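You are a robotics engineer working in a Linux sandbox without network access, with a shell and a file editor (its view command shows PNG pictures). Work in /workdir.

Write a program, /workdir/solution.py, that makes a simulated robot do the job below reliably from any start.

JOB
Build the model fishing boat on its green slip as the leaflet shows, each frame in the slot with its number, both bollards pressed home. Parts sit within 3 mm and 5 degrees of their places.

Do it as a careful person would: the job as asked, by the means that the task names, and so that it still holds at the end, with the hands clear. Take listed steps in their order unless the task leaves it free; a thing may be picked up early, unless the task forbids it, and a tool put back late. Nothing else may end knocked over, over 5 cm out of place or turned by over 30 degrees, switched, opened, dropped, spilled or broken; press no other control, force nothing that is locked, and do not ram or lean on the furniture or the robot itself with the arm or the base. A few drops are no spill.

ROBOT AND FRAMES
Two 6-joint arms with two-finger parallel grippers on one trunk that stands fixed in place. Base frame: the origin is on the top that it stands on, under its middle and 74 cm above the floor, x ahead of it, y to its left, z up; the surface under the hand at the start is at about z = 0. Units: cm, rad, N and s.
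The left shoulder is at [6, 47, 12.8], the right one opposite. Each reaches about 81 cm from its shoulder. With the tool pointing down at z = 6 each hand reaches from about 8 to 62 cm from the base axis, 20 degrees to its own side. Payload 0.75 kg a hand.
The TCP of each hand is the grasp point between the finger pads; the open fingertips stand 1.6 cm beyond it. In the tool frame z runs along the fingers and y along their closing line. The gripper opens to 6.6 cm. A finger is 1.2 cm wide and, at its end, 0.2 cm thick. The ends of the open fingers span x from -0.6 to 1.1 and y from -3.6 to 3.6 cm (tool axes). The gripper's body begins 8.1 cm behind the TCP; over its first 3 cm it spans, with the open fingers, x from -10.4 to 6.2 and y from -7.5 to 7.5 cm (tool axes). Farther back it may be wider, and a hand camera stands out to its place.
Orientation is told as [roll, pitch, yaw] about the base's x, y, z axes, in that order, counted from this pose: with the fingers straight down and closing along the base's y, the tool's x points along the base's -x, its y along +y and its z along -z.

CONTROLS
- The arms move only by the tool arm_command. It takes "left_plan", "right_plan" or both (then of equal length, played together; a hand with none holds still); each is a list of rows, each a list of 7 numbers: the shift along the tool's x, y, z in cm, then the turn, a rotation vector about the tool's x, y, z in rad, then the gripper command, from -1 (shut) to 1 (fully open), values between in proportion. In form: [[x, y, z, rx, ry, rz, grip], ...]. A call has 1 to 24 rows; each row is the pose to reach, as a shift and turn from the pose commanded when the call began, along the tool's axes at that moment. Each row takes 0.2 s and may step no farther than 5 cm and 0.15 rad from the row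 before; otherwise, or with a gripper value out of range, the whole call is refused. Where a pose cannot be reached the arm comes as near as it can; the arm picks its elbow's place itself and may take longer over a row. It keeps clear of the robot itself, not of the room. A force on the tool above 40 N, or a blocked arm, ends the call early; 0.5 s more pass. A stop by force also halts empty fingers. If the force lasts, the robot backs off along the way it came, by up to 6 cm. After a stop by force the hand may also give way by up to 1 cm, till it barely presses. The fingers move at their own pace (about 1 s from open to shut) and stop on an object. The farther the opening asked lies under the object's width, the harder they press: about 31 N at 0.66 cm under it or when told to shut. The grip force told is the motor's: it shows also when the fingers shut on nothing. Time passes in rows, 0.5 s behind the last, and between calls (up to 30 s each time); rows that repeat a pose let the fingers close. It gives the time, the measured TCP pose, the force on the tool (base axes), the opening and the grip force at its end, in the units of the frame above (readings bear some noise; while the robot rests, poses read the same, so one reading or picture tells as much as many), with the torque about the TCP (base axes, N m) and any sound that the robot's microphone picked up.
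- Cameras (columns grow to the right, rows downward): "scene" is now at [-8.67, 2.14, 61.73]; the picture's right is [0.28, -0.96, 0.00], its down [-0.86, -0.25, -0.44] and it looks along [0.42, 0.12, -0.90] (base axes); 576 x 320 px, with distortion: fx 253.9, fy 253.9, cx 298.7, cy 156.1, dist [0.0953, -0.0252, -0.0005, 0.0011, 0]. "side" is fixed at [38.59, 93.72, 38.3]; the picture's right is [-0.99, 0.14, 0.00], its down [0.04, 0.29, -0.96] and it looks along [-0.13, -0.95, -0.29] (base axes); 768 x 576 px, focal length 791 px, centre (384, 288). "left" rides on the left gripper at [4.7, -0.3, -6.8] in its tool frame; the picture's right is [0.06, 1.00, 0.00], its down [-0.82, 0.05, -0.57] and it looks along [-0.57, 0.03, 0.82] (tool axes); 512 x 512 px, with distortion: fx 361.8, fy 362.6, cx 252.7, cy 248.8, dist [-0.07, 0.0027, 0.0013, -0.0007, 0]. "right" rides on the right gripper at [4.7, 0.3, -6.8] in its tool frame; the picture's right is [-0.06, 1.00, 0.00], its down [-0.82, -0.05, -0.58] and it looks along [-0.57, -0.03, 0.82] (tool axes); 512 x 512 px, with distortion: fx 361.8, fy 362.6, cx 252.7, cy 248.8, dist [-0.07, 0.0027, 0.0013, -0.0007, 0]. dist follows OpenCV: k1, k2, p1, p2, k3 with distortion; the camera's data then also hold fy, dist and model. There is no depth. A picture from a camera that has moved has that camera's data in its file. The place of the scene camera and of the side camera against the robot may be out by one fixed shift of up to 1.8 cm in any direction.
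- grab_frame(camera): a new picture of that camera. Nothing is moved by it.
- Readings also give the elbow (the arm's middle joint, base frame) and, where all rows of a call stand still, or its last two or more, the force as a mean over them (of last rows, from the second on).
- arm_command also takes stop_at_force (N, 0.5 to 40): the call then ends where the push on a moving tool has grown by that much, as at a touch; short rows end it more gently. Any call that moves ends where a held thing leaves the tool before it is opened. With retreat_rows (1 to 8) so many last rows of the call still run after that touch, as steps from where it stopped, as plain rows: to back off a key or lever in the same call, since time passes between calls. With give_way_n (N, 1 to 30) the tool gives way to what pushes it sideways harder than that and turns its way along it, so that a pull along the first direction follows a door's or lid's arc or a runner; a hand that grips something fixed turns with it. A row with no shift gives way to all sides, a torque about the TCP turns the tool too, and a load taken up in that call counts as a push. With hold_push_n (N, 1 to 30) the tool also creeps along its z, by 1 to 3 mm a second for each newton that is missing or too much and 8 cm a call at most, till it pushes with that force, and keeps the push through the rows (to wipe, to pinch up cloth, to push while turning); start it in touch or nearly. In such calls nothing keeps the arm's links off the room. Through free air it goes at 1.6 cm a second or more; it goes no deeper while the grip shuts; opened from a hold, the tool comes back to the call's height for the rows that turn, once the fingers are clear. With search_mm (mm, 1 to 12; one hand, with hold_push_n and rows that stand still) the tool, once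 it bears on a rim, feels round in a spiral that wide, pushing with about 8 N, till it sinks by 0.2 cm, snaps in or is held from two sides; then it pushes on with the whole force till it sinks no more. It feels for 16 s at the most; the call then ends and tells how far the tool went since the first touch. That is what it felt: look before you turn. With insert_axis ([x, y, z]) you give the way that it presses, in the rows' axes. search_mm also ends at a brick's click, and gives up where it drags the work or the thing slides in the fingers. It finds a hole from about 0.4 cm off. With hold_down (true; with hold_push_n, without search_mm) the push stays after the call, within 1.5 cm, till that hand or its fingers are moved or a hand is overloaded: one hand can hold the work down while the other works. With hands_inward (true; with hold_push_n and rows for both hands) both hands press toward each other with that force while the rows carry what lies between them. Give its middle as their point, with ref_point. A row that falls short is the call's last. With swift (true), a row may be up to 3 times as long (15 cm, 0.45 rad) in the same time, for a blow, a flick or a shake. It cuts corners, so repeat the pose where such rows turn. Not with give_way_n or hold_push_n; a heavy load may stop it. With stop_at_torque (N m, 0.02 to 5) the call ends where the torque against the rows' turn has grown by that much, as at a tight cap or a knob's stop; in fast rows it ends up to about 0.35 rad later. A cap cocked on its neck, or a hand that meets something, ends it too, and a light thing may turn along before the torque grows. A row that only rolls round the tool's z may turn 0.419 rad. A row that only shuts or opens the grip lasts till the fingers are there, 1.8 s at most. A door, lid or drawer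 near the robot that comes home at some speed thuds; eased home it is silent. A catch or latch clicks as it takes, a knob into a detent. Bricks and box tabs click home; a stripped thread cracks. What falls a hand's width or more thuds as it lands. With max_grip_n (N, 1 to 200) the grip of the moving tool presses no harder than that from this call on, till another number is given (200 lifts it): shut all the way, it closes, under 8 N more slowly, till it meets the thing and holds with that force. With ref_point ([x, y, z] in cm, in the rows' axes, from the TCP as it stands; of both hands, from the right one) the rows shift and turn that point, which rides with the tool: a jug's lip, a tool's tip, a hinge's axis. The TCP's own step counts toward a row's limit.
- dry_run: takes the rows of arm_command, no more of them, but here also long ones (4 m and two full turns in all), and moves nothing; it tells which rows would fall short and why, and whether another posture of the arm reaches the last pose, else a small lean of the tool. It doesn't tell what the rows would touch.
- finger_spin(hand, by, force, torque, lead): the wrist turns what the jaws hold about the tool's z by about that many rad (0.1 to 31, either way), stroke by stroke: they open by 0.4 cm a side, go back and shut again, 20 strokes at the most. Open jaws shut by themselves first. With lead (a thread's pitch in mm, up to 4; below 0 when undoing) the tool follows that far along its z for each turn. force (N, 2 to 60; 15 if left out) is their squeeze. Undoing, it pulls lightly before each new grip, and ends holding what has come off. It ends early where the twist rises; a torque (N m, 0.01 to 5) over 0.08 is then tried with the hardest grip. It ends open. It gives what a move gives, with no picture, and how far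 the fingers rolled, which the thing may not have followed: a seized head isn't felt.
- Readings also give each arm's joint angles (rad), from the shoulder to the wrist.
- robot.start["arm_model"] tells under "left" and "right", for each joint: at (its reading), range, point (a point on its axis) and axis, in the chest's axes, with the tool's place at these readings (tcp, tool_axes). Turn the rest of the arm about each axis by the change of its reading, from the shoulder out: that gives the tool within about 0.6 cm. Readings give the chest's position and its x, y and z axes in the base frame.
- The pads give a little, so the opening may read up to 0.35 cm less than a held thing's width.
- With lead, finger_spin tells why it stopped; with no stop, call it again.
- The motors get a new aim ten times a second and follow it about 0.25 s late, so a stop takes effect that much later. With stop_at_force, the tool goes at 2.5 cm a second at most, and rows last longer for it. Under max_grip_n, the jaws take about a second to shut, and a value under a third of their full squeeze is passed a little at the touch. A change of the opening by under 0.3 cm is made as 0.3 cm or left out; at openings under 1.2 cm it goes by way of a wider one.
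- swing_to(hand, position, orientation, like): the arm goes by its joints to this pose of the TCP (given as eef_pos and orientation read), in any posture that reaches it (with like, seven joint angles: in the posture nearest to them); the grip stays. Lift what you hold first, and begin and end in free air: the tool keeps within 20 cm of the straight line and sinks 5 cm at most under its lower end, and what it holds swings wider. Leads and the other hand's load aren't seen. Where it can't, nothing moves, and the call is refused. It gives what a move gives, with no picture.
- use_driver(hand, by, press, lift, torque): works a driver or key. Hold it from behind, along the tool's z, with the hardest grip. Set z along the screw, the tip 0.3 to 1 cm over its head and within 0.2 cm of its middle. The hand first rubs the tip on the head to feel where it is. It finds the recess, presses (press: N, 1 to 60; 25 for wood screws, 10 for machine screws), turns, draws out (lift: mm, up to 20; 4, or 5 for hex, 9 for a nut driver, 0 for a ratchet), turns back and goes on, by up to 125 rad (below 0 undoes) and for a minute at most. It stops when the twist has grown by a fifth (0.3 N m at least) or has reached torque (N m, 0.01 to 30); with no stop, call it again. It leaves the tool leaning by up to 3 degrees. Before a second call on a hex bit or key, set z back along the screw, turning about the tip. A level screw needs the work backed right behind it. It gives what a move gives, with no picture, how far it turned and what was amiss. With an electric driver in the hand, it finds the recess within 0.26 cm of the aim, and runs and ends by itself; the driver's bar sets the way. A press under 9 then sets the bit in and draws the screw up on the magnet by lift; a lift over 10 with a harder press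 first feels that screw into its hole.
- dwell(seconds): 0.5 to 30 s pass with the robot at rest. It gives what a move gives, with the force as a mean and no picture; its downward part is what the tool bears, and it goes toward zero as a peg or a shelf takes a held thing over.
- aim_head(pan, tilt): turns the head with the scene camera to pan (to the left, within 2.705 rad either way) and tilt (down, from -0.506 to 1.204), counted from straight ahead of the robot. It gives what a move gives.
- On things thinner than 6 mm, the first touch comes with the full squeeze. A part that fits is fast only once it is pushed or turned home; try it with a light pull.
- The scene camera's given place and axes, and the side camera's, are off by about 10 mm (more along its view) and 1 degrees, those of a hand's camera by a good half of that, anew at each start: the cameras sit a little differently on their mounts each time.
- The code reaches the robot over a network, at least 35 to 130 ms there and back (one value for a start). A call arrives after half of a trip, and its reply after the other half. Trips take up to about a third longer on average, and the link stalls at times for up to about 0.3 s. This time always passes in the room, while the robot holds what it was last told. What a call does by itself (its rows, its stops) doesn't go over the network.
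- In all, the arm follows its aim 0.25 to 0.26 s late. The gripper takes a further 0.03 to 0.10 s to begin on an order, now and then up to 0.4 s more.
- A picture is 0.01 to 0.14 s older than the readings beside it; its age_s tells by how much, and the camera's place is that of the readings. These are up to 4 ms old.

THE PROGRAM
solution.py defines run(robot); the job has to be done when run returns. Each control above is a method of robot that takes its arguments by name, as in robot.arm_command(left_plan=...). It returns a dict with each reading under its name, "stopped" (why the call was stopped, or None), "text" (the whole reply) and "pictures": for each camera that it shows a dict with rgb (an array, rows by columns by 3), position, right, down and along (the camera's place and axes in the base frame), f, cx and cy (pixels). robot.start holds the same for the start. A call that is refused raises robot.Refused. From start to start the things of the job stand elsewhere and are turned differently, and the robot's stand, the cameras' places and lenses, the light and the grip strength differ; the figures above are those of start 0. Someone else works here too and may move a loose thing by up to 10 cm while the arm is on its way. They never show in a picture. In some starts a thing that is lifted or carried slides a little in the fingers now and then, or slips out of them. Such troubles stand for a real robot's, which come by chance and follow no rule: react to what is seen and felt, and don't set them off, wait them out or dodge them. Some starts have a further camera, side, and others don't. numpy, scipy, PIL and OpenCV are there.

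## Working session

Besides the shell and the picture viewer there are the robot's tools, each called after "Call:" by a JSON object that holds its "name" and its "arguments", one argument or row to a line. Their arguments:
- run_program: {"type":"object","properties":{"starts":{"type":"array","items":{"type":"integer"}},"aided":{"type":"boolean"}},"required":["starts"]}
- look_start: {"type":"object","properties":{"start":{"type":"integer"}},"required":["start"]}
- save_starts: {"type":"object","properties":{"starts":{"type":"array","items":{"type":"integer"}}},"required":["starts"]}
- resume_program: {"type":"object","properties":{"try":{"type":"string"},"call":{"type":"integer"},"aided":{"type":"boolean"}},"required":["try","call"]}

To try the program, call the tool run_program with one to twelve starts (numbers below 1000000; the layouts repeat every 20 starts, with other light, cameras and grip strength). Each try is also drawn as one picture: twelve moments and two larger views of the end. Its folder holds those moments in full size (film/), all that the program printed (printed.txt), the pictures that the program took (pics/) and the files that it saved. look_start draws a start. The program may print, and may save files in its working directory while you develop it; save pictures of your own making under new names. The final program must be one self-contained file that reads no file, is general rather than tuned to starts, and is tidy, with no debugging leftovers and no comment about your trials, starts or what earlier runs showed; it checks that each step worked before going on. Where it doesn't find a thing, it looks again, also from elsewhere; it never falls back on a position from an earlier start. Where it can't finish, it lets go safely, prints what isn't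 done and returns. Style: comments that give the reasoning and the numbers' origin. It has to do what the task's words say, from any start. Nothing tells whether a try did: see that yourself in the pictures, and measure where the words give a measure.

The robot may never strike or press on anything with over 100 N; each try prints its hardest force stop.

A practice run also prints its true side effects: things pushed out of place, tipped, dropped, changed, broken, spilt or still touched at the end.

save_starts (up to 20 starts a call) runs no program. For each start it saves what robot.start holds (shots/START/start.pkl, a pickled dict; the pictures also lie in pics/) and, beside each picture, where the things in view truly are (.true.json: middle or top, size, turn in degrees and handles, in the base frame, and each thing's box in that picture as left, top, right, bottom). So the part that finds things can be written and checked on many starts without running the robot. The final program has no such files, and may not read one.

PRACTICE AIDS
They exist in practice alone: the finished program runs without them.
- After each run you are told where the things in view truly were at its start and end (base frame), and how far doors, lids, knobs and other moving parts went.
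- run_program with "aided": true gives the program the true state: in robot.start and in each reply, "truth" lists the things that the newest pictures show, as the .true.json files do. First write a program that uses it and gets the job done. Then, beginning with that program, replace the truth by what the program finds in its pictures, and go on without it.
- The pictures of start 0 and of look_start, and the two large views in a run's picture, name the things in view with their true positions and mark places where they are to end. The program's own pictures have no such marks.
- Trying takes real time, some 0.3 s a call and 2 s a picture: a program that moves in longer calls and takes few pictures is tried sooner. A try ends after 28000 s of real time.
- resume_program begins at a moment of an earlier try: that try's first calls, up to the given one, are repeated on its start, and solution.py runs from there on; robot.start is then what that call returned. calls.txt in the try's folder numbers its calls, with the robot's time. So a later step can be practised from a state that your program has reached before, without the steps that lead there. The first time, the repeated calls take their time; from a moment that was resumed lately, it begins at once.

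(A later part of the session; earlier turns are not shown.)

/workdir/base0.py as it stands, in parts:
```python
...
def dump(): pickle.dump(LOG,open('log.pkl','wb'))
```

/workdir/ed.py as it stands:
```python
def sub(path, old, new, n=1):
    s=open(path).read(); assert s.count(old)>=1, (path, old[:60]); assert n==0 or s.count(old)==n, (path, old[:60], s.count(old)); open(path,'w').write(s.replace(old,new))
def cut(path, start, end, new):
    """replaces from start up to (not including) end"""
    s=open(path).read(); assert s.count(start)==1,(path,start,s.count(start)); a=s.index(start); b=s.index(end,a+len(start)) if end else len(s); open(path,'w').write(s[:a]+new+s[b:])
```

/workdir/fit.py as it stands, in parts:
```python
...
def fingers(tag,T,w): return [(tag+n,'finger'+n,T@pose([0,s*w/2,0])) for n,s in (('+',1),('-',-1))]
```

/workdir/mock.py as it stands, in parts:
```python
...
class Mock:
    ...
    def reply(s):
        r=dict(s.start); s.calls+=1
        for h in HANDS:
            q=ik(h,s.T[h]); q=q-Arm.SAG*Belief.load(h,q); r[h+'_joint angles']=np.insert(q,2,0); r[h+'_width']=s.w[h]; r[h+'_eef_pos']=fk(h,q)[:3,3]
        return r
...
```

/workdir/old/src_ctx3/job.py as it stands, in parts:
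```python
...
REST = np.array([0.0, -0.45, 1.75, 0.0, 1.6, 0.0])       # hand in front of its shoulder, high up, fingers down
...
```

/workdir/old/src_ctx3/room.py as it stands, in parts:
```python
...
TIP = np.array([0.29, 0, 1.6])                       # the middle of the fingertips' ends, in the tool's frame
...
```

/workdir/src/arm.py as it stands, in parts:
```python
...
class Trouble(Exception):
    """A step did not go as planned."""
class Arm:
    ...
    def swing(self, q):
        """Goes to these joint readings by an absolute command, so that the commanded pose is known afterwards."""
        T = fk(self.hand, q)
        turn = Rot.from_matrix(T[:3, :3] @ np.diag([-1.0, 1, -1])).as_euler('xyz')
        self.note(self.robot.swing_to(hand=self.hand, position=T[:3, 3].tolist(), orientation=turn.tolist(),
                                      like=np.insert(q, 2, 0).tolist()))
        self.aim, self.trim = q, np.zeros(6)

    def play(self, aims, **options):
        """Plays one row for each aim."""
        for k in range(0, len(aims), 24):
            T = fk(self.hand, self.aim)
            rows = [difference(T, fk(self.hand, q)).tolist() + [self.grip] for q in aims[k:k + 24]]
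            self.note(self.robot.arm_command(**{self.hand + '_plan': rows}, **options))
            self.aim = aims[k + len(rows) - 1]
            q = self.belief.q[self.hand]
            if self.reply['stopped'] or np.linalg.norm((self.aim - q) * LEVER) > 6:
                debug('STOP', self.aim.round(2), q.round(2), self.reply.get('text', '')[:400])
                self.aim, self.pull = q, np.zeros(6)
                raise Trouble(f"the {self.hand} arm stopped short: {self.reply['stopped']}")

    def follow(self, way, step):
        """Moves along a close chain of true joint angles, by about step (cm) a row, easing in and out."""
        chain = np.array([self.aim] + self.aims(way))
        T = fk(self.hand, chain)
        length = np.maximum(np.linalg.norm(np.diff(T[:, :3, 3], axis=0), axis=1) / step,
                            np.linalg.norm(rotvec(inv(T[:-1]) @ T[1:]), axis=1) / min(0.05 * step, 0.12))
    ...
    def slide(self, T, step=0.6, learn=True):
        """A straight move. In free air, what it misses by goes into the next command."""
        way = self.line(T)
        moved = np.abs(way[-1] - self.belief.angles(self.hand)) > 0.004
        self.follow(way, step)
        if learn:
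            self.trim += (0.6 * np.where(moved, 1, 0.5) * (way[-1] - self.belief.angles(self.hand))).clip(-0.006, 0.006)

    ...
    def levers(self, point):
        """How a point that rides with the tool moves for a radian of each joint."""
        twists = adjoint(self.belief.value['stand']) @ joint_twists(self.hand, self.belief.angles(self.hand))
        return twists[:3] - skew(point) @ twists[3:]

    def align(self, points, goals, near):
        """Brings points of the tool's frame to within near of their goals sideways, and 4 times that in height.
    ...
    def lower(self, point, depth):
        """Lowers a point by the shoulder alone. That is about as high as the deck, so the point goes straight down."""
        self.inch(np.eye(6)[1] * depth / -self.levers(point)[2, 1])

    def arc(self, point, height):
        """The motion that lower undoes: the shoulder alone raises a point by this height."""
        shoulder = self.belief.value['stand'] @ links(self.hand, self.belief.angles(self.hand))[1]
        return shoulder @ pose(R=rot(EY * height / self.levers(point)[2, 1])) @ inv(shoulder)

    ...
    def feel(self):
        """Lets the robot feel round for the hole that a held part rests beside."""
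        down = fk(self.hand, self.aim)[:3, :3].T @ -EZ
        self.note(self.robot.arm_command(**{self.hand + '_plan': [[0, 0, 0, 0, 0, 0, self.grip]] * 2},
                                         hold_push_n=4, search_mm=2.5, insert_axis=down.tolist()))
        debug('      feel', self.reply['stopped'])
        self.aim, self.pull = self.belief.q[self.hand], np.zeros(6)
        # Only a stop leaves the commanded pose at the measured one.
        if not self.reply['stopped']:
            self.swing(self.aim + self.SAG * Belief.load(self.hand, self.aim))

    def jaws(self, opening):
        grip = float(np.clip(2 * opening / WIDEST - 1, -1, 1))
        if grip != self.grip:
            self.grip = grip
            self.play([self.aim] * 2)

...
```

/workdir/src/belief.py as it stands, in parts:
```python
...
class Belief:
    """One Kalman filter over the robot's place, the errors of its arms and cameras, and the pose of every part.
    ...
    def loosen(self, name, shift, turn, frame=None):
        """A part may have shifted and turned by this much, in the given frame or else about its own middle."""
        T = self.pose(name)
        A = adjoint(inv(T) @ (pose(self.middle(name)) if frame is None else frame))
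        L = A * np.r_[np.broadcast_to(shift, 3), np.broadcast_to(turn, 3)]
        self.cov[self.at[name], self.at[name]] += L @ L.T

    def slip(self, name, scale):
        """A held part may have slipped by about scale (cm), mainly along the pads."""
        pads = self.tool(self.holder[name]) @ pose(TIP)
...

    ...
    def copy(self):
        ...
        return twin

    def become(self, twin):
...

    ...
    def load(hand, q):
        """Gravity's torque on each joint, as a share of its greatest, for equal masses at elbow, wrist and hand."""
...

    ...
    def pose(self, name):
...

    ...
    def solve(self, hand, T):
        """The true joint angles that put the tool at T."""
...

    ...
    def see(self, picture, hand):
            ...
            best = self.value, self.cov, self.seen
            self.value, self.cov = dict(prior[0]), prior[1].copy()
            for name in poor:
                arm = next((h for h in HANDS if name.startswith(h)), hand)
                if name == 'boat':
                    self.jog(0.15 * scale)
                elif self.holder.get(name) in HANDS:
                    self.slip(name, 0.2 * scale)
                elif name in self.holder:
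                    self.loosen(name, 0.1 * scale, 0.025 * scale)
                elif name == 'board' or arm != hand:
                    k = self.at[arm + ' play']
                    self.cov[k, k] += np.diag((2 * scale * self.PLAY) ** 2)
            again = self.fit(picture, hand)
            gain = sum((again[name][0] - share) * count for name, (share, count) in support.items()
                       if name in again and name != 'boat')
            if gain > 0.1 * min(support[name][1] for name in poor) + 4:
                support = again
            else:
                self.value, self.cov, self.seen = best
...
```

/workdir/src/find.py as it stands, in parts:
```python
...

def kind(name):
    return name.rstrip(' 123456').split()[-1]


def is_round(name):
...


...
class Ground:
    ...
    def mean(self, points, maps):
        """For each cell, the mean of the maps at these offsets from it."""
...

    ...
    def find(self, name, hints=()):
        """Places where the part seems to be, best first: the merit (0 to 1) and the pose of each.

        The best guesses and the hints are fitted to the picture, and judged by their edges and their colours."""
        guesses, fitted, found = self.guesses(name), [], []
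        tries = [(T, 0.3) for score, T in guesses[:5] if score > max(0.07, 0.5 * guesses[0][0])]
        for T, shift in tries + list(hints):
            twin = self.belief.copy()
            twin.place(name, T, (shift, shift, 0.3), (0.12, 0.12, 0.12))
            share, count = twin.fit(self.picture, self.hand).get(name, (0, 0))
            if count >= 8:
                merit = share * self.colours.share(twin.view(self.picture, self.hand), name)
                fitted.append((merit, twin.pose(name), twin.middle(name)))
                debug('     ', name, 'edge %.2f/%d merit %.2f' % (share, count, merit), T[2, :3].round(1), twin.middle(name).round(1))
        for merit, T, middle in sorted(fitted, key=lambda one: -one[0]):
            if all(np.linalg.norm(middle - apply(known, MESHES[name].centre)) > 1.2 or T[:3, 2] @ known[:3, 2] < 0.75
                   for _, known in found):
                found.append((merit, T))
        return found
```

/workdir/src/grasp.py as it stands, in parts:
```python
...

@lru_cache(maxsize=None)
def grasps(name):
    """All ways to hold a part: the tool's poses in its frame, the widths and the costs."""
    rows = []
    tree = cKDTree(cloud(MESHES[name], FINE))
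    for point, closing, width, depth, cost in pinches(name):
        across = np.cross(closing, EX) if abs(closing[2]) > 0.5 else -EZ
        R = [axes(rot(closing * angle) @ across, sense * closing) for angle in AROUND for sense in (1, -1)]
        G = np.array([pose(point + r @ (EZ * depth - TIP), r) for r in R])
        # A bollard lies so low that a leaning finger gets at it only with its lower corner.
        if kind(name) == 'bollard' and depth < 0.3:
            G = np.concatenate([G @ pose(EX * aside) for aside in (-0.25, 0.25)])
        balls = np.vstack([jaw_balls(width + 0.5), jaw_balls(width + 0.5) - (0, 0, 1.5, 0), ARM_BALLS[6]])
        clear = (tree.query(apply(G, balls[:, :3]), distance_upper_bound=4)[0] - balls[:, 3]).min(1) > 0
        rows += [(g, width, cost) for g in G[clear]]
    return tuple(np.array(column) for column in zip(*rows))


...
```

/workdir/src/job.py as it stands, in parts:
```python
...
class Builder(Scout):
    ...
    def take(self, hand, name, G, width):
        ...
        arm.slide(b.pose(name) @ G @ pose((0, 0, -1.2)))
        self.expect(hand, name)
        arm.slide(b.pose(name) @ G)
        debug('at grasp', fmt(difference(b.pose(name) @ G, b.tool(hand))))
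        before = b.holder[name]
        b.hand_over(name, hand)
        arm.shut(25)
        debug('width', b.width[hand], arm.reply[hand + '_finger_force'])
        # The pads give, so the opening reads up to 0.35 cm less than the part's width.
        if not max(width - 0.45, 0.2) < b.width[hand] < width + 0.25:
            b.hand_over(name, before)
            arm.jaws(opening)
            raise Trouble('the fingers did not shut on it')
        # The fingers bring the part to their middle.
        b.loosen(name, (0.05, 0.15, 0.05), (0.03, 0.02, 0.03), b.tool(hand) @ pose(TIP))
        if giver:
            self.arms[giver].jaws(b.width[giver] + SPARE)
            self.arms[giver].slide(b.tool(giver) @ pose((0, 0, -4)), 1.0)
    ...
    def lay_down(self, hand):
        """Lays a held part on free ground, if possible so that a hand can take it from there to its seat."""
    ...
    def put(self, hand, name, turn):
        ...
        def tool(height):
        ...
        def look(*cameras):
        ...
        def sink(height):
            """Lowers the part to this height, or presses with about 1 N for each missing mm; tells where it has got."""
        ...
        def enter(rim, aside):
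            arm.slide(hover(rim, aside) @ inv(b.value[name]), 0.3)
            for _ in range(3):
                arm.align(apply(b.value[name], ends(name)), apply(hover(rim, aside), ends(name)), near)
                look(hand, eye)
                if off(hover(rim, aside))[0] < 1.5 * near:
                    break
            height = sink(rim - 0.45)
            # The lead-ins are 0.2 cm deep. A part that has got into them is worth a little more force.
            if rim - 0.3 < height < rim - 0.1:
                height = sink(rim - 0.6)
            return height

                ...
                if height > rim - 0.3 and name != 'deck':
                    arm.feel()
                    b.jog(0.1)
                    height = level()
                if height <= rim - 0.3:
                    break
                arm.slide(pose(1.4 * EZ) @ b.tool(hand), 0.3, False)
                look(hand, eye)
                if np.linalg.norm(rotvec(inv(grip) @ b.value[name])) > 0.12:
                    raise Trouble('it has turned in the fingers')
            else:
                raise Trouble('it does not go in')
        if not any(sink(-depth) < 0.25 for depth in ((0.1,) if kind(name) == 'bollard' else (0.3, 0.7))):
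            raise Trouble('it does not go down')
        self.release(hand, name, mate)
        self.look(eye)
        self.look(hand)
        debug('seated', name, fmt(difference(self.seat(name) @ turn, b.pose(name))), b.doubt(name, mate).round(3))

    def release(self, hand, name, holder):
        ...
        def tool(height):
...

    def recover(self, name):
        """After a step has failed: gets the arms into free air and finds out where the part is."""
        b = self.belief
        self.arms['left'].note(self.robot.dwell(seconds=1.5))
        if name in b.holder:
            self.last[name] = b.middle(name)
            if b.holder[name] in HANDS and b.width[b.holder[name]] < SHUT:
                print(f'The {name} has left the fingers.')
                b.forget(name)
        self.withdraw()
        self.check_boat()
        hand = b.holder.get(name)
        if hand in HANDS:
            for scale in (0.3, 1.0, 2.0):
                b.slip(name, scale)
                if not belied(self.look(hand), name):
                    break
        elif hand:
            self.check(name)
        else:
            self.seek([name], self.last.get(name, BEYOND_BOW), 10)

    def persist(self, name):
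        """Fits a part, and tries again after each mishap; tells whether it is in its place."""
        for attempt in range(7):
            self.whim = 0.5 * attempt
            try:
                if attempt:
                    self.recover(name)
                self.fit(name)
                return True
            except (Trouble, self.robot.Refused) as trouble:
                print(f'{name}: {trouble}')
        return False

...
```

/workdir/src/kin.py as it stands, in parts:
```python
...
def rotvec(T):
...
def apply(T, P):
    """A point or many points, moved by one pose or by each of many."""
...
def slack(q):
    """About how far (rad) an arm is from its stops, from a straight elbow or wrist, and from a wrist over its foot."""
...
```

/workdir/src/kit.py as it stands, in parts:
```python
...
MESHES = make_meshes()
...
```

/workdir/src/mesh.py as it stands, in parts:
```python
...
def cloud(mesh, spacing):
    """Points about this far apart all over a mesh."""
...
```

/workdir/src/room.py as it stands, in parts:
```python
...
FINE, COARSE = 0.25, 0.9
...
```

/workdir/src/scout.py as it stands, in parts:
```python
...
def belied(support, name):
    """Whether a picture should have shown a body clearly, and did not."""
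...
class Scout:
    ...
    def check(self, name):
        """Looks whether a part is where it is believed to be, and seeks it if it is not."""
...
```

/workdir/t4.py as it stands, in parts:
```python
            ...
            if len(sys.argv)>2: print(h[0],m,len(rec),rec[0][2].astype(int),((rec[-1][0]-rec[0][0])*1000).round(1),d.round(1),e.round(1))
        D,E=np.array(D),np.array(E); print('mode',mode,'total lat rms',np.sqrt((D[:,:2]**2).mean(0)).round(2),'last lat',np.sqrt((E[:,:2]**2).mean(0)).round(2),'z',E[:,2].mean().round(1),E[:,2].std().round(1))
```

```bash
cd /workdir; cat > solution.py <<'E'
import sys; sys.path.insert(0,'/workdir/src')
from dev import *
class A(Arm):
    mode=0; n=0
    def inch(self, step):
        self.n+=1
        pull, self.pull = self.pull, np.sign(step)
        aim = self.aim + self.DRAG * (self.pull - pull) * (1, 1, 1, 0, 0, 1)
        count = int(np.linalg.norm(step * LEVER) / 0.25) + 1
        rock = np.eye(6)[1] * 0.006 * (-self.pull[1] or 1); end=aim+step
        rows=[aim + step * (k + 1) / count for k in range(count)]
        if self.mode==0: rows+=[end+rock,end]
        if self.mode==1: rows+=[end+rock*k for k in (1,0,1,0,.6,0,.4,0)]
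        if self.mode==2:
            T=fk(self.hand,end); up=ik(self.hand,pose((0,0,.2*(self.pull[1] or 1)))@T); rows+=[up,end]*3
        if self.mode==3: rows+=[end]*6
        if self.mode==4:
            r=np.eye(6)[0]*0.004*(-self.pull[0] or 1); rows+=[end+r,end]*3
        self.play(rows)
def run(robot):
  try:
    b=Belief(np.eye(4),robot.start); arms={h:A(robot,b,h) for h in HANDS}; rng=np.random.default_rng(1); log=[]
    for a in arms.values(): a.swing(REST)
    for h,arm in arms.items():
      for k in range(8):
        while True:
            T=pose((23,rng.uniform(-8,16),26),rot(EZ*rng.choice([0,1,2,3])*np.pi/2)@rot(EY*(np.pi+rng.choice([-.5,-.26,0,.26,.5]))))
            q=b.solve(h,T)
            if slack(q)>.3 and abs(q[5])<2: break
        T[2,3]=22; arm.swing(b.solve(h,T)); T[2,3]=17
        pts=np.array([[.5,0,4.],[-.5,0,4.]])
        for rep in (1,2,3,4):
            arm.mode=rep; arm.n=0
            arm.slide(pose((0,0,1.3))@T); goal=pose(rng.normal(0,.1,3))@T
            arm.slide(goal,0.3); arm.align(pts,apply(goal,pts),0.05); P=lambda: apply(b.tool(h),pts).mean(0)
            rec=[(b.q[h].copy(),P(),arm.pull.copy(),arm.n)]
            arm.lower(P(),0.7); rec.append((b.q[h].copy(),P(),arm.pull.copy(),arm.aim.copy()))
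            log.append((h,rep,rec,arm.levers(P())))
      arm.slide(pose((0,0,8))@T,2); arm.swing(REST)
    pickle.dump(log,open('log.pkl','wb'))
  except Exception:
    import traceback; traceback.print_exc(file=sys.stdout)
  finally: print(' '*3200)
E
sed -i "s/E\[:,2\].std().round(1))/E[:,2].std().round(1),'inches',np.mean([np.mean(l[2][0][3]) for l in log if l[1]==mode]).round(1),'dq mean',np.mean([l[2][-1][0]-l[2][0][0] for l in log if l[1]==mode],0).round(4)*1000,'sd',np.std([l[2][-1][0]-l[2][0][0] for l in log if l[1]==mode],0).round(4)*1000)/" t4.py
```

```text
(no output)
```

Call:
{"name": "run_program", "arguments": {
  "starts": [102,109]
}}

```text
start 102: the program ran to its end; ended at 1272 s after 587 calls; force stops 0; side effects: none; picture: runs/036_start102/film.png
truly, at the start (base frame, cm): boat keel middle [51.3, -5.1, 5.4], turned -90.0 degrees; red dot frame middle [30.7, 28.5, 3.5], turned 0.0 degrees; orange dot frame middle [46.3, 28.5, 3.5], turned 0.0 degrees; yellow dot frame middle [35.9, 28.5, 3.5], turned 0.0 degrees; green dot frame middle [51.5, 28.5, 3.5], turned 0.0 degrees; blue dot frame middle [41.1, 28.5, 3.5], turned 0.0 degrees; purple dot frame middle [25.5, 28.5, 3.5], turned 0.0 degrees; deck stringer middle [40.5, 15.8, 2.2], turned 0.0 degrees; deck stringer middle [40.5, 19.4, 2.2], turned 0.0 degrees; boat deck middle [41.7, -5.0, 2.7], turned -90.0 degrees; white wheelhouse middle [46.8, -27.2, 3.0], turned 0.0 degrees; wheelhouse roof middle [43.9, -48.4, 1.2], turned -11.0 degrees; hatch cover middle [34.7, -32.8, 1.5], turned 83.0 degrees; boat funnel middle [52.5, -40.7, 3.8], turned 44.0 degrees; tall mast middle [30.0, -27.5, 7.2], turned -90.0 degrees; short mast middle [30.0, -32.5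, 5.4], turned -90.0 degrees
truly, at the end (base frame, cm): boat keel middle [51.3, -5.1, 5.4], turned -90.0 degrees; red dot frame middle [30.7, 28.5, 3.5], turned 0.0 degrees; orange dot frame middle [46.3, 28.5, 3.5], turned 0.0 degrees; yellow dot frame middle [35.9, 28.5, 3.5], turned 0.0 degrees; green dot frame middle [51.5, 28.5, 3.5], turned 0.0 degrees; blue dot frame middle [41.1, 28.5, 3.5], turned 0.0 degrees; purple dot frame middle [25.5, 28.5, 3.5], turned 0.0 degrees; deck stringer middle [40.5, 15.8, 2.2], turned 0.0 degrees; deck stringer middle [40.5, 19.4, 2.2], turned 0.0 degrees; boat deck middle [41.7, -5.0, 2.7], turned -90.0 degrees; white wheelhouse middle [46.8, -27.2, 3.0], turned 0.0 degrees; wheelhouse roof middle [43.9, -48.4, 1.2], turned -11.0 degrees; hatch cover middle [34.7, -32.8, 1.5], turned 83.0 degrees; boat funnel middle [52.5, -40.7, 3.8], turned 44.0 degrees; tall mast middle [30.0, -27.5, 7.2], turned -90.0 degrees; short mast middle [30.0, -32.5, 5.4], turned -90.0 degrees

start 109: the program ran to its end; ended at 1141 s after 529 calls; force stops 0; side effects: none; picture: runs/036_start109/film.png
truly, at the start (base frame, cm): boat keel middle [51.3, -5.1, 5.4], turned -90.0 degrees; red dot frame middle [30.7, 28.5, 3.5], turned 0.0 degrees; orange dot frame middle [46.3, 28.5, 3.5], turned 0.0 degrees; yellow dot frame middle [35.9, 28.5, 3.5], turned 0.0 degrees; green dot frame middle [51.5, 28.5, 3.5], turned 0.0 degrees; blue dot frame middle [41.1, 28.5, 3.5], turned 0.0 degrees; purple dot frame middle [25.5, 28.5, 3.5], turned 0.0 degrees; deck stringer middle [40.5, 15.8, 2.2], turned 0.0 degrees; deck stringer middle [40.5, 19.4, 2.2], turned 0.0 degrees; boat deck middle [41.7, -5.0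, 2.7], turned -90.0 degrees; white wheelhouse middle [37.9, -43.1, 3.0], turned -6.0 degrees; wheelhouse roof middle [47.7, -45.7, 1.5], turned 76.0 degrees; hatch cover middle [49.1, -32.4, 1.5], turned 31.0 degrees; boat funnel middle [42.2, -37.7, 3.8], turned 74.0 degrees; tall mast middle [30.0, -27.5, 7.2], turned -90.0 degrees; short mast middle [30.0, -32.5, 5.4], turned -90.0 degrees
truly, at the end (base frame, cm): boat keel middle [51.3, -5.1, 5.4], turned -90.0 degrees; red dot frame middle [30.7, 28.5, 3.5], turned 0.0 degrees; orange dot frame middle [46.3, 28.5, 3.5], turned 0.0 degrees; yellow dot frame middle [35.9, 28.5, 3.5], turned 0.0 degrees; green dot frame middle [51.5, 28.5, 3.5], turned 0.0 degrees; blue dot frame middle [41.1, 28.5, 3.5], turned 0.0 degrees; purple dot frame middle [25.5, 28.5, 3.5], turned 0.0 degrees; deck stringer middle [40.5, 15.8, 2.2], turned 0.0 degrees; deck stringer middle [40.5, 19.4, 2.2], turned 0.0 degrees; boat deck middle [41.7, -5.0, 2.7], turned -90.0 degrees; white wheelhouse middle [37.9, -43.1, 3.0], turned -6.0 degrees; wheelhouse roof middle [47.7, -45.7, 1.5], turned 76.0 degrees; hatch cover middle [49.1, -32.4, 1.5], turned 31.0 degrees; boat funnel middle [42.2, -37.7, 3.8], turned 74.0 degrees; tall mast middle [30.0, -27.5, 7.2], turned -90.0 degrees; short mast middle [30.0, -32.5, 5.4], turned -90.0 degrees
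```

```bash
cd /workdir; python t4.py 35; python t4.py 36
```

```text
runs/035_start102
mode 0 total lat rms [0.51 0.91] last lat [0.51 0.91] z -5.8 1.4 inches 0.6 dq mean [ 0.  13.5  0.4  0.6 -2.7  0. ] sd [0.4 4.4 0.9 2.6 3.4 0.7]
mode 1 total lat rms [0.61 1.06] last lat [0.5  0.77] z -6.7 1.2 inches 0.6 dq mean [-0.  19.2  1.7 -0.6 -4.1  0.5] sd [0.5 3.4 1.6 2.1 3.7 2.2]
runs/035_start109
mode 0 total lat rms [0.52 1.15] last lat [0.52 1.15] z -6.1 1.7 inches 0.6 dq mean [ 0.2 14.4  0.3  0.1 -3.3 -0.2] sd [0.4 5.4 1.7 2.2 4.7 1.8]
mode 1 total lat rms [0.76 1.19] last lat [0.56 0.95] z -6.8 0.9 inches 0.6 dq mean [ 0.2 19.2  0.5 -0.4 -3.4  0.8] sd [0.5 4.  2.4 2.1 4.4 2.6]
runs/036_start102
mode 1 total lat rms [0.58 0.88] last lat [0.58 0.88] z -6.6 1.0 inches 4.9 dq mean [ 0.1 15.1  1.2 -0.7 -4.1  0.2] sd [0.3 3.7 2.7 2.2 3.8 0.9]
mode 2 total lat rms [0.75 0.81] last lat [0.75 0.81] z -7.2 1.0 inches 5.1 dq mean [-0.1 16.8  0.4  0.6 -1.6 -0.1] sd [0.5 2.9 0.7 2.7 3.9 0.9]
mode 3 total lat rms [0.73 0.82] last lat [0.73 0.82] z -6.6 1.4 inches 6.9 dq mean [-0.  15.7  0.2 -0.9 -1.9  0.1] sd [0.3 4.6 0.6 2.4 3.4 0.2]
mode 4 total lat rms [0.76 0.7 ] last lat [0.76 0.7 ] z -7.1 1.4 inches 6.4 dq mean [ 0.2 16.2  1.   0.5 -1.8  0.3] sd [0.5 3.6 1.9 3.2 3.7 1.7]
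runs/036_start109
mode 1 total lat rms [0.66 0.94] last lat [0.66 0.94] z -6.3 0.7 inches 4.1 dq mean [-0.1 14.7  0.5  1.2 -3.5 -0.9] sd [0.4 2.5 1.3 2.5 3.6 3.3]
mode 2 total lat rms [0.77 0.98] last lat [0.77 0.98] z -7.2 0.9 inches 4.4 dq mean [ 0.  16.6  0.8 -0.2 -2.   0.5] sd [0.3 2.9 1.4 3.4 4.4 1.3]
mode 3 total lat rms [0.66 0.98] last lat [0.66 0.98] z -6.8 1.0 inches 5.5 dq mean [ 0.1 16.5  0.   0.7 -1.3  0.9] sd [0.4 3.4 0.9 3.  4.1 1.9]
mode 4 total lat rms [0.64 0.88] last lat [0.64 0.88] z -7.1 1.0 inches 5.7 dq mean [ 0.2 16.5  0.8 -0.  -2.7  0.2] sd [0.4 3.5 1.9 2.6 4.4 1.8]
```

```bash
cd /workdir; rm -rf runs/03[456]_*; cat ed.py; cp -r src src_033; python - <<'E'
from ed import *
sub('src/arm.py','''        self.aim, self.trim = q, np.zeros(6)

    def play(''','''        self.aim, self.pull = q, np.zeros(6)

    def settle(self):
        """Commands the arm to stay where it is. After a stop or a search, its commanded pose may be 2 cm from there."""
        q = self.aim = self.belief.q[self.hand]
        self.swing(q + self.SAG * Belief.load(self.hand, q) + self.trim)

    def play(''')
sub('src/arm.py','''                self.aim, self.pull = q, np.zeros(6)
                raise Trouble(f"the {self.hand} arm stopped short: {self.reply['stopped']}")''','''                why, self.trim = self.reply['stopped'] or 'it cannot go on', np.zeros(6)
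                self.settle()
                raise Trouble(f'the {self.hand} arm stopped short: {why}')''')
sub('src/arm.py',"self.reply.get('text', '')[:400])","[l for l in self.reply.get('text', '').split('\\n') if not l.startswith(('left_', 'right_', 'chest', 'head'))])")
cut('src/arm.py','''        self.aim, self.pull = self.belief.q[self.hand], np.zeros(6)
        # Only a stop''','''
    def jaws(''','''        self.settle()
''')
sub('src/arm.py','''    def arc(self''','''    def take_up(self, point):
        """Lowers a point in small steps till the shoulder follows; its dead band may swallow up to 0.7 cm."""
        height = self.belief.tool(self.hand)[2, 3]
        for _ in range(5):
            self.lower(point, 0.15)
            if self.belief.tool(self.hand)[2, 3] < height - 0.06:
                break

    def arc(self''')
sub('src/job.py','''            height = sink(rim - 0.45)
''','''            arm.take_up(b.pose(name)[:3, 3])
            height = sink(rim - 0.45)
''')
cut('src/job.py','''        if not any(sink(-depth)''','''        self.release(hand, name, mate)''','''        for depth in (0.1,) if kind(name) == 'bollard' else (0.3, 0.7):
            height = sink(-depth)
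            if height < 0.25:
                break
        # Lifting a part that is deep in its seat might lift the boat too. Once let go, it drops the rest of the way.
        if height > max(0.25, rims[-1] - 0.6):
            raise Trouble('it does not go down')
''')
sub('src/job.py',"if np.linalg.norm(rotvec(inv(grip) @ b.value[name])) > 0.12:","if np.linalg.norm(rotvec(inv(grip) @ b.value[name])[:2 if is_round(name) else 3]) > 0.12:")
sub('src/job.py','''        # The pads give, so the opening reads up to 0.35 cm less than the part's width.
        if not max(''','''        # The hatch is only 0.4 cm longer than wide, so it may turn out to lie a quarter turn from how it looked.
        if name == 'hatch' and 0.2 < abs(b.width[hand] + 0.1 - width) < 0.6:
            b.value[name] = b.value[name] @ QUARTER
            b.slip(name, 0.2)
        # The pads give, so the opening reads up to 0.35 cm less than the part's width.
        elif not max(''')
cut('src/job.py','''            for scale in (0.3, 1.0, 2.0):
                b.slip''','''        elif hand:
            self.check(name)''','''            self.check_grip(hand, name)
''')
sub('src/job.py','''    def recover(self''','''    def check_grip(self, hand, name):
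        """Finds out how a part lies in the fingers. If the hand's camera cannot tell, the part is laid down."""
        b = self.belief
        for scale in (0.3, 1.0, 2.0):
            before = b.copy()
            b.slip(name, scale)
            support = self.look(hand)
            pinch = np.linalg.norm(apply(b.value[name], cloud(MESHES[name], FINE)) - TIP, axis=1).min()
            if not belied(support, name) and pinch < b.width[hand] / 2 + 0.5:
                return
            b.become(before)
        self.lay_down(hand)
        self.check(name)

    def recover(self''')
sub('src/job.py','range(7):\n            self.whim = 0.5 * attempt','range(9):\n            self.whim = 0.5 * attempt')
sub('src/belief.py','''                elif name in self.holder:
                    self.loosen(name, 0.1 * scale, 0.025 * scale)''','''                elif name in self.holder:
                    # What lies on the ground may slide, but will hardly rise or tilt, whatever its shadow suggests.
                    up = 0.1 if self.holder[name] == 'board' else 1
                    self.loosen(name, 0.1 * scale * np.array([1, 1, up]), 0.025 * scale * np.array([up, up, 1]))''')
sub('src/find.py','''        for T, shift in tries + list(hints):''','''        tries += list(hints)
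        if name in ('hatch', 'roof', 'wheelhouse'):
            tries += [(T @ QUARTER, shift) for T, shift in tries[:1] + list(hints) if abs(T[2, 2]) > 0.7]
        for T, shift in tries:''')
sub('src/find.py','''

def kind(name):''','''QUARTER = pose(R=rot(EZ * np.pi / 2))


def kind(name):''')
sub('src/grasp.py','''        rows += [(g, width, cost) for g in G[clear]]''','''        # A mast that points at the lens fills the picture and shows nothing of how it leans.
        rows += [(g, width, cost + max(6 - tree.query(apply(g, LENS))[0], 0)) for g in G[clear]]''')
sub('src/grasp.py','''

@lru_cache(maxsize=None)
def grasps''','''LENS = (4.7, 0, -6.8)               # the hand's camera in the tool's frame


@lru_cache(maxsize=None)
def grasps''')
E
sed -n 5,14p src/find.py; grep -n -B4 -A3 "^LENS" src/grasp.py; grep -h "^width" runs/033_*/printed.txt | awk '{print $2}' | sort -n | uniq -c | tr '\n' ';'; cat t2.py
```

```text
def sub(path, old, new, n=1):
    s=open(path).read(); assert s.count(old)>=1, (path, old[:60]); assert n==0 or s.count(old)==n, (path, old[:60], s.count(old)); open(path,'w').write(s.replace(old,new))
def cut(path, start, end, new):
    """replaces from start up to (not including) end"""
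    s=open(path).read(); assert s.count(start)==1,(path,start,s.count(start)); a=s.index(start); b=s.index(end,a+len(start)) if end else len(s); open(path,'w').write(s[:a]+new+s[b:])
CELL, SPAN, WAYS = 0.2, 24, 16        # the ground's grid (cm), its half width, and the number of edge directions
LEVEL = 0.5                           # edges are taken to lie at a multiple of this height
PLACES = np.stack(np.meshgrid(np.arange(-20, 40, 2.0), np.arange(-62, 63, 2.0), [0.5]), -1).reshape(-1, 3)
SHADE = np.float32([0.925, 0.985, 1.09])      # in the shade, blue falls off more than red
QUARTER = pose(R=rot(EZ * np.pi / 2))


def kind(name):
    return name.rstrip(' 123456').split()[-1]

53-
54-
55-BACK = pose((0, 0, -3.0))           # the fingers come in along their length from this far
56-SPARE = 1.2                         # and are open this much wider than the part
57:LENS = (4.7, 0, -6.8)               # the hand's camera in the tool's frame
58-
59-
60-@lru_cache(maxsize=None)
      4 0.0;      5 0.39;     12 0.4;      5 0.41;     36 0.42;     15 0.43;      4 0.44;      2 0.64;      4 0.65;      3 0.66;      1 0.67;      8 0.68;      4 0.69;     10 0.7;      6 0.71;      1 1.23;      2 1.24;      8 1.25;      6 1.26;      1 1.83;      2 1.84;      2 1.85;      2 1.86;      2 1.87;      1 4.29;      9 4.3;      1 4.32;      5 4.33;      2 4.34;      1 4.69;      4 4.7;      3 4.71;      1 4.72;      1 4.79;      2 5.29;      4 5.3;      1 5.31;import os; os.environ['OMP_NUM_THREADS']='1'; os.environ['OPENBLAS_NUM_THREADS']='1'
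from mock import *
m=Mock(1); os.chdir('/tmp/m')
s=Dev.restore(m,'/workdir/runs/032_start101/ck_trouble1.pkl'); b=s.belief; n='bollard 1'; h='right'
print(b.pose(n).round(2)); G,w,e=grasps(n); put=s.put_costs(n)[h]; room=s.room(h,[n],[])
tools=b.pose(n)@G; k=np.flatnonzero((tools[:,2,2]<-.6)&(np.abs(tools[:,2,1])<.3)&(w>1.3)&(w<1.4))
for i in k:
    q=b.solve(h,np.stack([tools[i],tools[i]@BACK,pose(3.5*EZ)@tools[i]]))
    if slack(q).min()>0 and np.isfinite(put[i]): print(tools[i][:3,2].round(2),tools[i][:3,0].round(1),e[i],'put %.1f'%put[i],'slack %.2f'%slack(q).min(),room.clearance(q,w[i]+SPARE).round(2),apply(tools[i],TIP).round(2))
```

```bash
cd /workdir; cat src/mesh.py; sed -n '1,/^def likeness/p' src/sight.py
```

```text
from functools import lru_cache
import numpy as np
from kin import *

COLOURS = dict(table=(148, 116, 80), board=(200, 170, 125), ply=(225, 182, 118), deck=(250, 225, 168),
               redwood=(200, 108, 72), slip=(128, 148, 120), block=(245, 195, 135), walnut=(110, 76, 56),
               white=(248, 235, 213), glass=(56, 56, 54), roof=(209, 76, 63), hatch=(88, 125, 96),
               ochre=(205, 146, 46), black=(62, 59, 55), spar=(190, 135, 80), robot=(30, 27, 25), unknown=(0, 0, 0),
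               **{'dot 1': (135, 65, 140), 'dot 2': (55, 105, 175), 'dot 3': (65, 140, 60), 'dot 4': (225, 190, 40),
                  'dot 5': (235, 120, 30), 'dot 6': (200, 45, 30)})
PAINT = {name: i for i, name in enumerate(COLOURS)}
LOG_COLOUR = np.log(np.array(list(COLOURS.values()), float) + 12)


def ears(poly):
    left = list(range(len(poly)))
    turn = lambda a, b, c: (b[0] - a[0]) * (c[1] - a[1]) - (b[1] - a[1]) * (c[0] - a[0])
    sense = np.sign(sum(turn(poly[0], poly[i], poly[i + 1]) for i in range(1, len(poly) - 1)))
    out = []
    while len(left) > 3:
        best = None
        for k in range(len(left)):
            tri = [left[k - 1], left[k], left[(k + 1) % len(left)]]
            a, b, c = poly[tri]
            if sense * turn(a, b, c) <= 1e-7:
                continue
            rest = poly[[i for i in left if i not in tri]].T
            inside = np.min([sense * turn(a, b, rest), sense * turn(b, c, rest), sense * turn(c, a, rest)], 0) > -1e-7
            size = np.linalg.norm(a - c)
            if not inside.any() and (best is None or size < best[0]):
                best = size, k, tri
        if best is None:
            break
        out.append(best[2])
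        del left[best[1]]
    return out + [left[:3]]


class Mesh:
    def __init__(self):
        self.V, self.F, self.paint, self.sure = np.zeros((0, 3)), [], [], []

    def loft(self, loops, paint, tube=False, sure=True):
        loops = np.array(loops, float)
        m, n = loops.shape[:2]
        paints = [paint] * m if isinstance(paint, str) else paint
        F, P = [], []
        for k in range(m if tube else m - 1):
            a, b = k * n, (k + 1) % m * n
            for i in range(n):
                j = (i + 1) % n
                F += [(a + i, a + j, b + j), (a + i, b + j, b + i)]
                P += [paints[k]] * 2
        for k in () if tube else (0, m - 1):
            flat = np.delete(loops[k], np.argmin(np.ptp(loops[k], axis=0)), axis=1)
            for t in ears(flat) if k == 0 or m > 1 else []:
                F.append(tuple(k * n + i for i in (t[::-1] if k == 0 else t)))
                P.append(paints[max(k - 1, 0)])
        V, F = loops.reshape(-1, 3), np.array(F)
        if np.linalg.det(V[F]).sum() < 0:
            F = F[:, ::-1]
        self.F += list(F + len(self.V))
        self.V = np.vstack([self.V, V])
        self.paint += [PAINT[p] for p in P]
        self.sure += [sure] * len(F)
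        return self

    def prism(self, outline, axis, lo, hi, paint, **kw):
        return self.loft([np.insert(np.array(outline, float), axis, h, axis=1) for h in (lo, hi)], paint, **kw)

    def box(self, x, y, dx, dy, lo, hi, paint, **kw):
        return self.prism(rect(dx, dy) + (x, y), 2, lo, hi, paint, **kw)

    def stack(self, x, y, levels, paint, **kw):
        return self.loft([np.insert(o + (x, y), 2, z, axis=1) for o, z in levels], paint, **kw)

    def lead_in(self, x, y, dx, dy, z, paint):
        """The taper under a box that guides it into its seat."""
        return self.stack(x, y, [(rect(dx - 0.3, dy - 0.3), z - 0.2), (rect(dx, dy), z)], paint)

    def turned(self, x, y, profile, paint, **kw):
        return self.stack(x, y, [(circle(r), z) for r, z in profile], paint, **kw)

    def socket(self, x, y, outer, inner, lo, hi, paint):
        inside = 'black' if np.ptp(inner[:, 0]) < 1 and len(inner) > 4 else paint          # a narrow bore is dark
        return self.stack(x, y, [(outer, lo), (outer, hi), (inner, hi), (inner, lo)], [paint, paint, inside, paint], tube=True)

    def done(self):
        self.F, self.paint, self.sure = np.array(self.F), np.array(self.paint), np.array(self.sure)
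        a, b, c = self.V[self.F].transpose(1, 0, 2)
        N = np.cross(b - a, c - a)
        self.N = N / np.linalg.norm(N, axis=1, keepdims=True).clip(1e-9)
        beside = {}
        for f, tri in enumerate(self.F.tolist()):
            for k in range(3):
                beside.setdefault(tuple(sorted((tri[k], tri[k - 1]))), []).append(f)
        E = np.array([list(e) + f for e, f in beside.items() if len(f) == 2 and self.sure[f[0]]], int).reshape(-1, 4)
        flat = (self.N[E[:, 2]] * self.N[E[:, 3]]).sum(1)
        repainted = self.paint[E[:, 2]] != self.paint[E[:, 3]]
        keep = (flat < 0.9999) | repainted
        self.E, self.sharp = E[keep], ((flat < 0.6) | repainted)[keep]
        self.centre = (self.V.min(0) + self.V.max(0)) / 2
        self.radius = np.linalg.norm(self.V - self.centre, axis=1).max()
        return self


@lru_cache(maxsize=None)
def cloud(mesh, spacing):
    """Points about this far apart all over a mesh."""
    rows = []
    for corners in mesh.V[mesh.F]:
        k = np.linalg.norm(corners - np.roll(corners, 1, 0), axis=1).argmax()
        a, b, c = corners[k - 1], corners[k], corners[k - 2]
        base = np.linalg.norm(b - a)
        for t in np.linspace(0, 1, int(np.linalg.norm(np.cross(b - a, c - a)) / base / spacing) + 2):
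            s = np.linspace(0, 1, int(base * (1 - t) / spacing) + 2)[:, None]
            rows.append((a + (b - a) * s) * (1 - t) + c * t)
    P = np.concatenate(rows)
    return P[np.unique(np.round(P / spacing), axis=0, return_index=True)[1]]


SIDES = 16


def circle(r):
    a = np.arange(SIDES) * 2 * np.pi / SIDES
    return np.column_stack([np.cos(a), np.sin(a)]) * r * 1.01


def square(half):
    c = circle(1)
    return c / np.abs(c).max(1, keepdims=True) * half


def rect(dx, dy):
    return np.array([(1, 1), (-1, 1), (-1, -1), (1, -1)]) * (dx / 2, dy / 2)


def mirrored(half):
    return list(half) + [(-a, b) for a, b in half[::-1]]
import cv2
from mesh import *


THIRD = np.full(3, 1 / 3, np.float32)


class Picture:
    def __init__(self, data):
        self.rgb = data['rgb']
        self.soft = cv2.GaussianBlur(self.rgb.astype(np.float32), (0, 0), 0.7)
        self.logs = {}
        self.f = np.array([data['f'], data.get('fy', data['f'])])
        self.c = np.array([data['cx'], data['cy']])
        self.dist = np.array(data.get('dist', np.zeros(5)), float)
        self.size = np.array(self.rgb.shape[1::-1])
        self.told = pose(data['position'], Rot.from_matrix(
            np.column_stack([data['right'], data['down'], data['along']])).as_matrix())
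        self.span = np.abs(self.rays(np.array([[0, 0], self.size]))[:, :2]).max(0)

    def project(self, Q):
        depth = Q[..., 2].clip(1e-3)
        x, y = Q[..., 0] / depth, Q[..., 1] / depth
        k1, k2, p1, p2, k3 = self.dist.tolist()
        r2 = (x * x + y * y).clip(max=3)
        s = 1 + r2 * (k1 + r2 * (k2 + r2 * k3))
        return np.stack([x * s + 2 * p1 * x * y + p2 * (r2 + 2 * x * x),
                         y * s + 2 * p2 * x * y + p1 * (r2 + 2 * y * y)], -1) * self.f + self.c

    def blurred(self, scale):
        if scale not in self.logs:
            self.logs[scale] = np.log(cv2.GaussianBlur(self.soft, (0, 0), 0.45 * scale) + 12)
        return self.logs[scale]

    def rays(self, uv):
        flat = (np.asarray(uv, float).reshape(-1, 1, 2) - self.c) / self.f
        return np.insert(cv2.undistortPoints(flat, np.eye(3), self.dist)[:, 0], 2, 1, axis=1)


class View:
    """The meshes as one camera sees them."""

    def __init__(self, picture, camera, bodies):
        self.picture, self.camera = picture, camera
        to_camera = inv(camera)
        self.names, tris, paints, ups, owners, edges, ends, owner = [], [], [], [], [], [], [], []
        self.walls = np.array([[1, 0, picture.span[0]], [-1, 0, picture.span[0]],
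                               [0, 1, picture.span[1]], [0, -1, picture.span[1]]])
        self.walls /= np.linalg.norm(self.walls, axis=1, keepdims=True)
        for name, mesh, T in bodies:
            C = to_camera @ T
            if (self.walls @ apply(C, mesh.centre)).min() < -mesh.radius:
                continue
            V = apply(C, mesh.V)
            front = ((mesh.N @ C[:3, :3].T) * V[mesh.F[:, 0]]).sum(1) < 0
            a, b = front[mesh.E[:, 2]], front[mesh.E[:, 3]]
            E = mesh.E[(a != b) | (a & b & mesh.sharp), :2]
            tris.append(V[mesh.F[front]])
            paints.append(mesh.paint[front])
            ups.append(mesh.N[front] @ T[2, :3])
            owners.append(np.full(front.sum(), len(self.names)))
            edges.append(V[E])
            ends.append(E)
            owner.append(np.full(len(E), len(self.names)))
            self.names.append(name)
        tris = np.concatenate(tris)
        keep = (tris @ self.walls.T).max(1).min(1) > 0
        self.tris, self.paint, self.up, self.tri_owner = tris[keep], *(np.concatenate(x)[keep] for x in (paints, ups, owners))
        self.edges, self.ends, self.edge_owner = map(np.concatenate, (edges, ends, owner))
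        a, b, c = self.tris.transpose(1, 0, 2)
        self.sides = np.stack([np.cross(b, a), np.cross(c, b), np.cross(a, c)], 1)
        self.volume = (self.sides[:, 0] * c).sum(1)
        flat = self.tris[..., :2] / self.tris[..., 2:].clip(1e-3)
        self.lo, self.hi = flat.min(1).astype(np.float32), flat.max(1).astype(np.float32)

    def cast(self, rays, shifts=(0,), margin=0.0):
        """Depth and face of the first hit of each ray, for each of a few small shifts of the rays."""
        x, y = rays[:, :1].astype(np.float32), rays[:, 1:2].astype(np.float32)
        lo, hi = self.lo - np.float32(margin), self.hi + np.float32(margin)
        i, f = np.nonzero((x > lo[:, 0]) & (x < hi[:, 0]) & (y > lo[:, 1]) & (y < hi[:, 1]))
        out = []
        for shift in shifts:
            w = np.einsum('nij,nj->ni', self.sides[f], (rays + shift)[i])
            hit = w.min(1) >= 0
            z = self.volume[f[hit]] / w[hit].sum(1).clip(1e-12)
            order = np.argsort(-z)
            depth, face = np.full(len(rays), 1e3), np.full(len(rays), -1)
            depth[i[hit][order]], face[i[hit][order]] = z[order], f[hit][order]
            out.append((depth, face))
        return out

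    def shade(self, face):
        return LOG_COLOUR[self.paint[face]] + np.log(0.5 + 0.5 * self.up[face].clip(-0.4, 1))[:, None]

    def sample_of(self, owners, gap):
        """At most some 300 samples of these bodies."""
        S = self.sample(4, gap, owners)
        return pick(S, slice(None, None, len(S['P']) // 300 + 1))

    def sample(self, spacing, gap=2.0, owners=None):
        """Points on the visible edges, with what the model expects on either side."""
        pic = self.picture
        A, B = self.edges[:, 0], self.edges[:, 1]
        da, db = A @ self.walls.T - 0.02, B @ self.walls.T - 0.02
        cut = da / np.where(da == db, 1, da - db)
        t0, t1 = np.where(da < 0, cut, 0).max(1), np.where(db < 0, cut, 1).min(1)
        wanted = True if owners is None else np.isin(self.edge_owner, owners)
        e = np.flatnonzero(wanted & (t1 > t0) & ~((da < 0) & (db < 0)).any(1))
        A, B, t0, t1 = A[e], B[e], t0[e], t1[e]
        P0, P1 = A + (B - A) * t0[:, None], A + (B - A) * t1[:, None]
        length = np.linalg.norm(P0[:, :2] / P0[:, 2:] - P1[:, :2] / P1[:, 2:], axis=1) * pic.f[0]
        count = np.diff(np.round(np.r_[0, np.cumsum(length / spacing)])).astype(int)
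        k = np.repeat(np.arange(len(e)), count)
        s = (np.arange(len(k)) - (np.cumsum(count) - count)[k] + 0.5) / count[k]
        s = s * P0[k, 2] / (s * P0[k, 2] + (1 - s) * P1[k, 2])
        t = t0[k] + (t1 - t0)[k] * s
        along = (B - A)[k]
        Q = A[k] + along * t[:, None]
        uv = pic.project(Q)
        ok = (uv > 4).all(1) & (uv < pic.size - 5).all(1) & (Q[:, 2] > 1.5)
        k, t, along, Q, uv = k[ok], t[ok], along[ok], Q[ok], uv[ok]
        motion = np.stack([pic.project(Q + 1e-3 * axis) - uv for axis in np.eye(3)], 2) * 1e3
        normal = np.einsum('nij,nj->ni', motion, along)[:, ::-1] * (1, -1)
        normal /= np.linalg.norm(normal, axis=1, keepdims=True).clip(1e-9)
        step = np.insert(normal * gap / pic.f, 2, 0, axis=1)
        (depth, _), (z0, f0), (z1, f1) = self.cast(Q / Q[:, 2:], (0, -step, step), 1.25 * gap / pic.f[0])
        owner = self.edge_owner[e[k]]
        hidden = (depth < Q[:, 2] - 0.04)
        for z, f in ((z0, f0), (z1, f1)):
            hidden |= (z < Q[:, 2] - 0.6) & (self.tri_owner[f] != owner)
        unknown = (f0 < 0) | (f1 < 0) | (self.paint[f0] == PAINT['unknown']) | (self.paint[f1] == PAINT['unknown'])
        expect = np.where(unknown[:, None], 0, self.shade(f1) - self.shade(f0))
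        blank = ~unknown & (np.abs(expect).max(1) < 0.03) & (np.abs(z1 - z0) < 0.4) & (np.abs(self.up[f0]) > 0.9)
        # Between two dark things, gloss decides which looks lighter.
        dark = np.r_[np.isin(self.paint, (PAINT['robot'], PAINT['black'])), False]
        blank |= dark[f0] & dark[f1]
        ok = ~hidden & ~blank
        pull = np.einsum('nij,ni->nj', motion, normal) @ self.camera[:3, :3].T
        P = apply(self.camera, Q)
        return dict(uv=uv[ok], normal=normal[ok], expect=expect[ok], owner=owner[ok], P=P[ok], unknown=unknown[ok],
                    twist=np.hstack([pull, np.cross(P, pull)])[ok], ends=self.ends[e[k]][ok], t=t[ok])


def likeness(step, expect, unknown):
```

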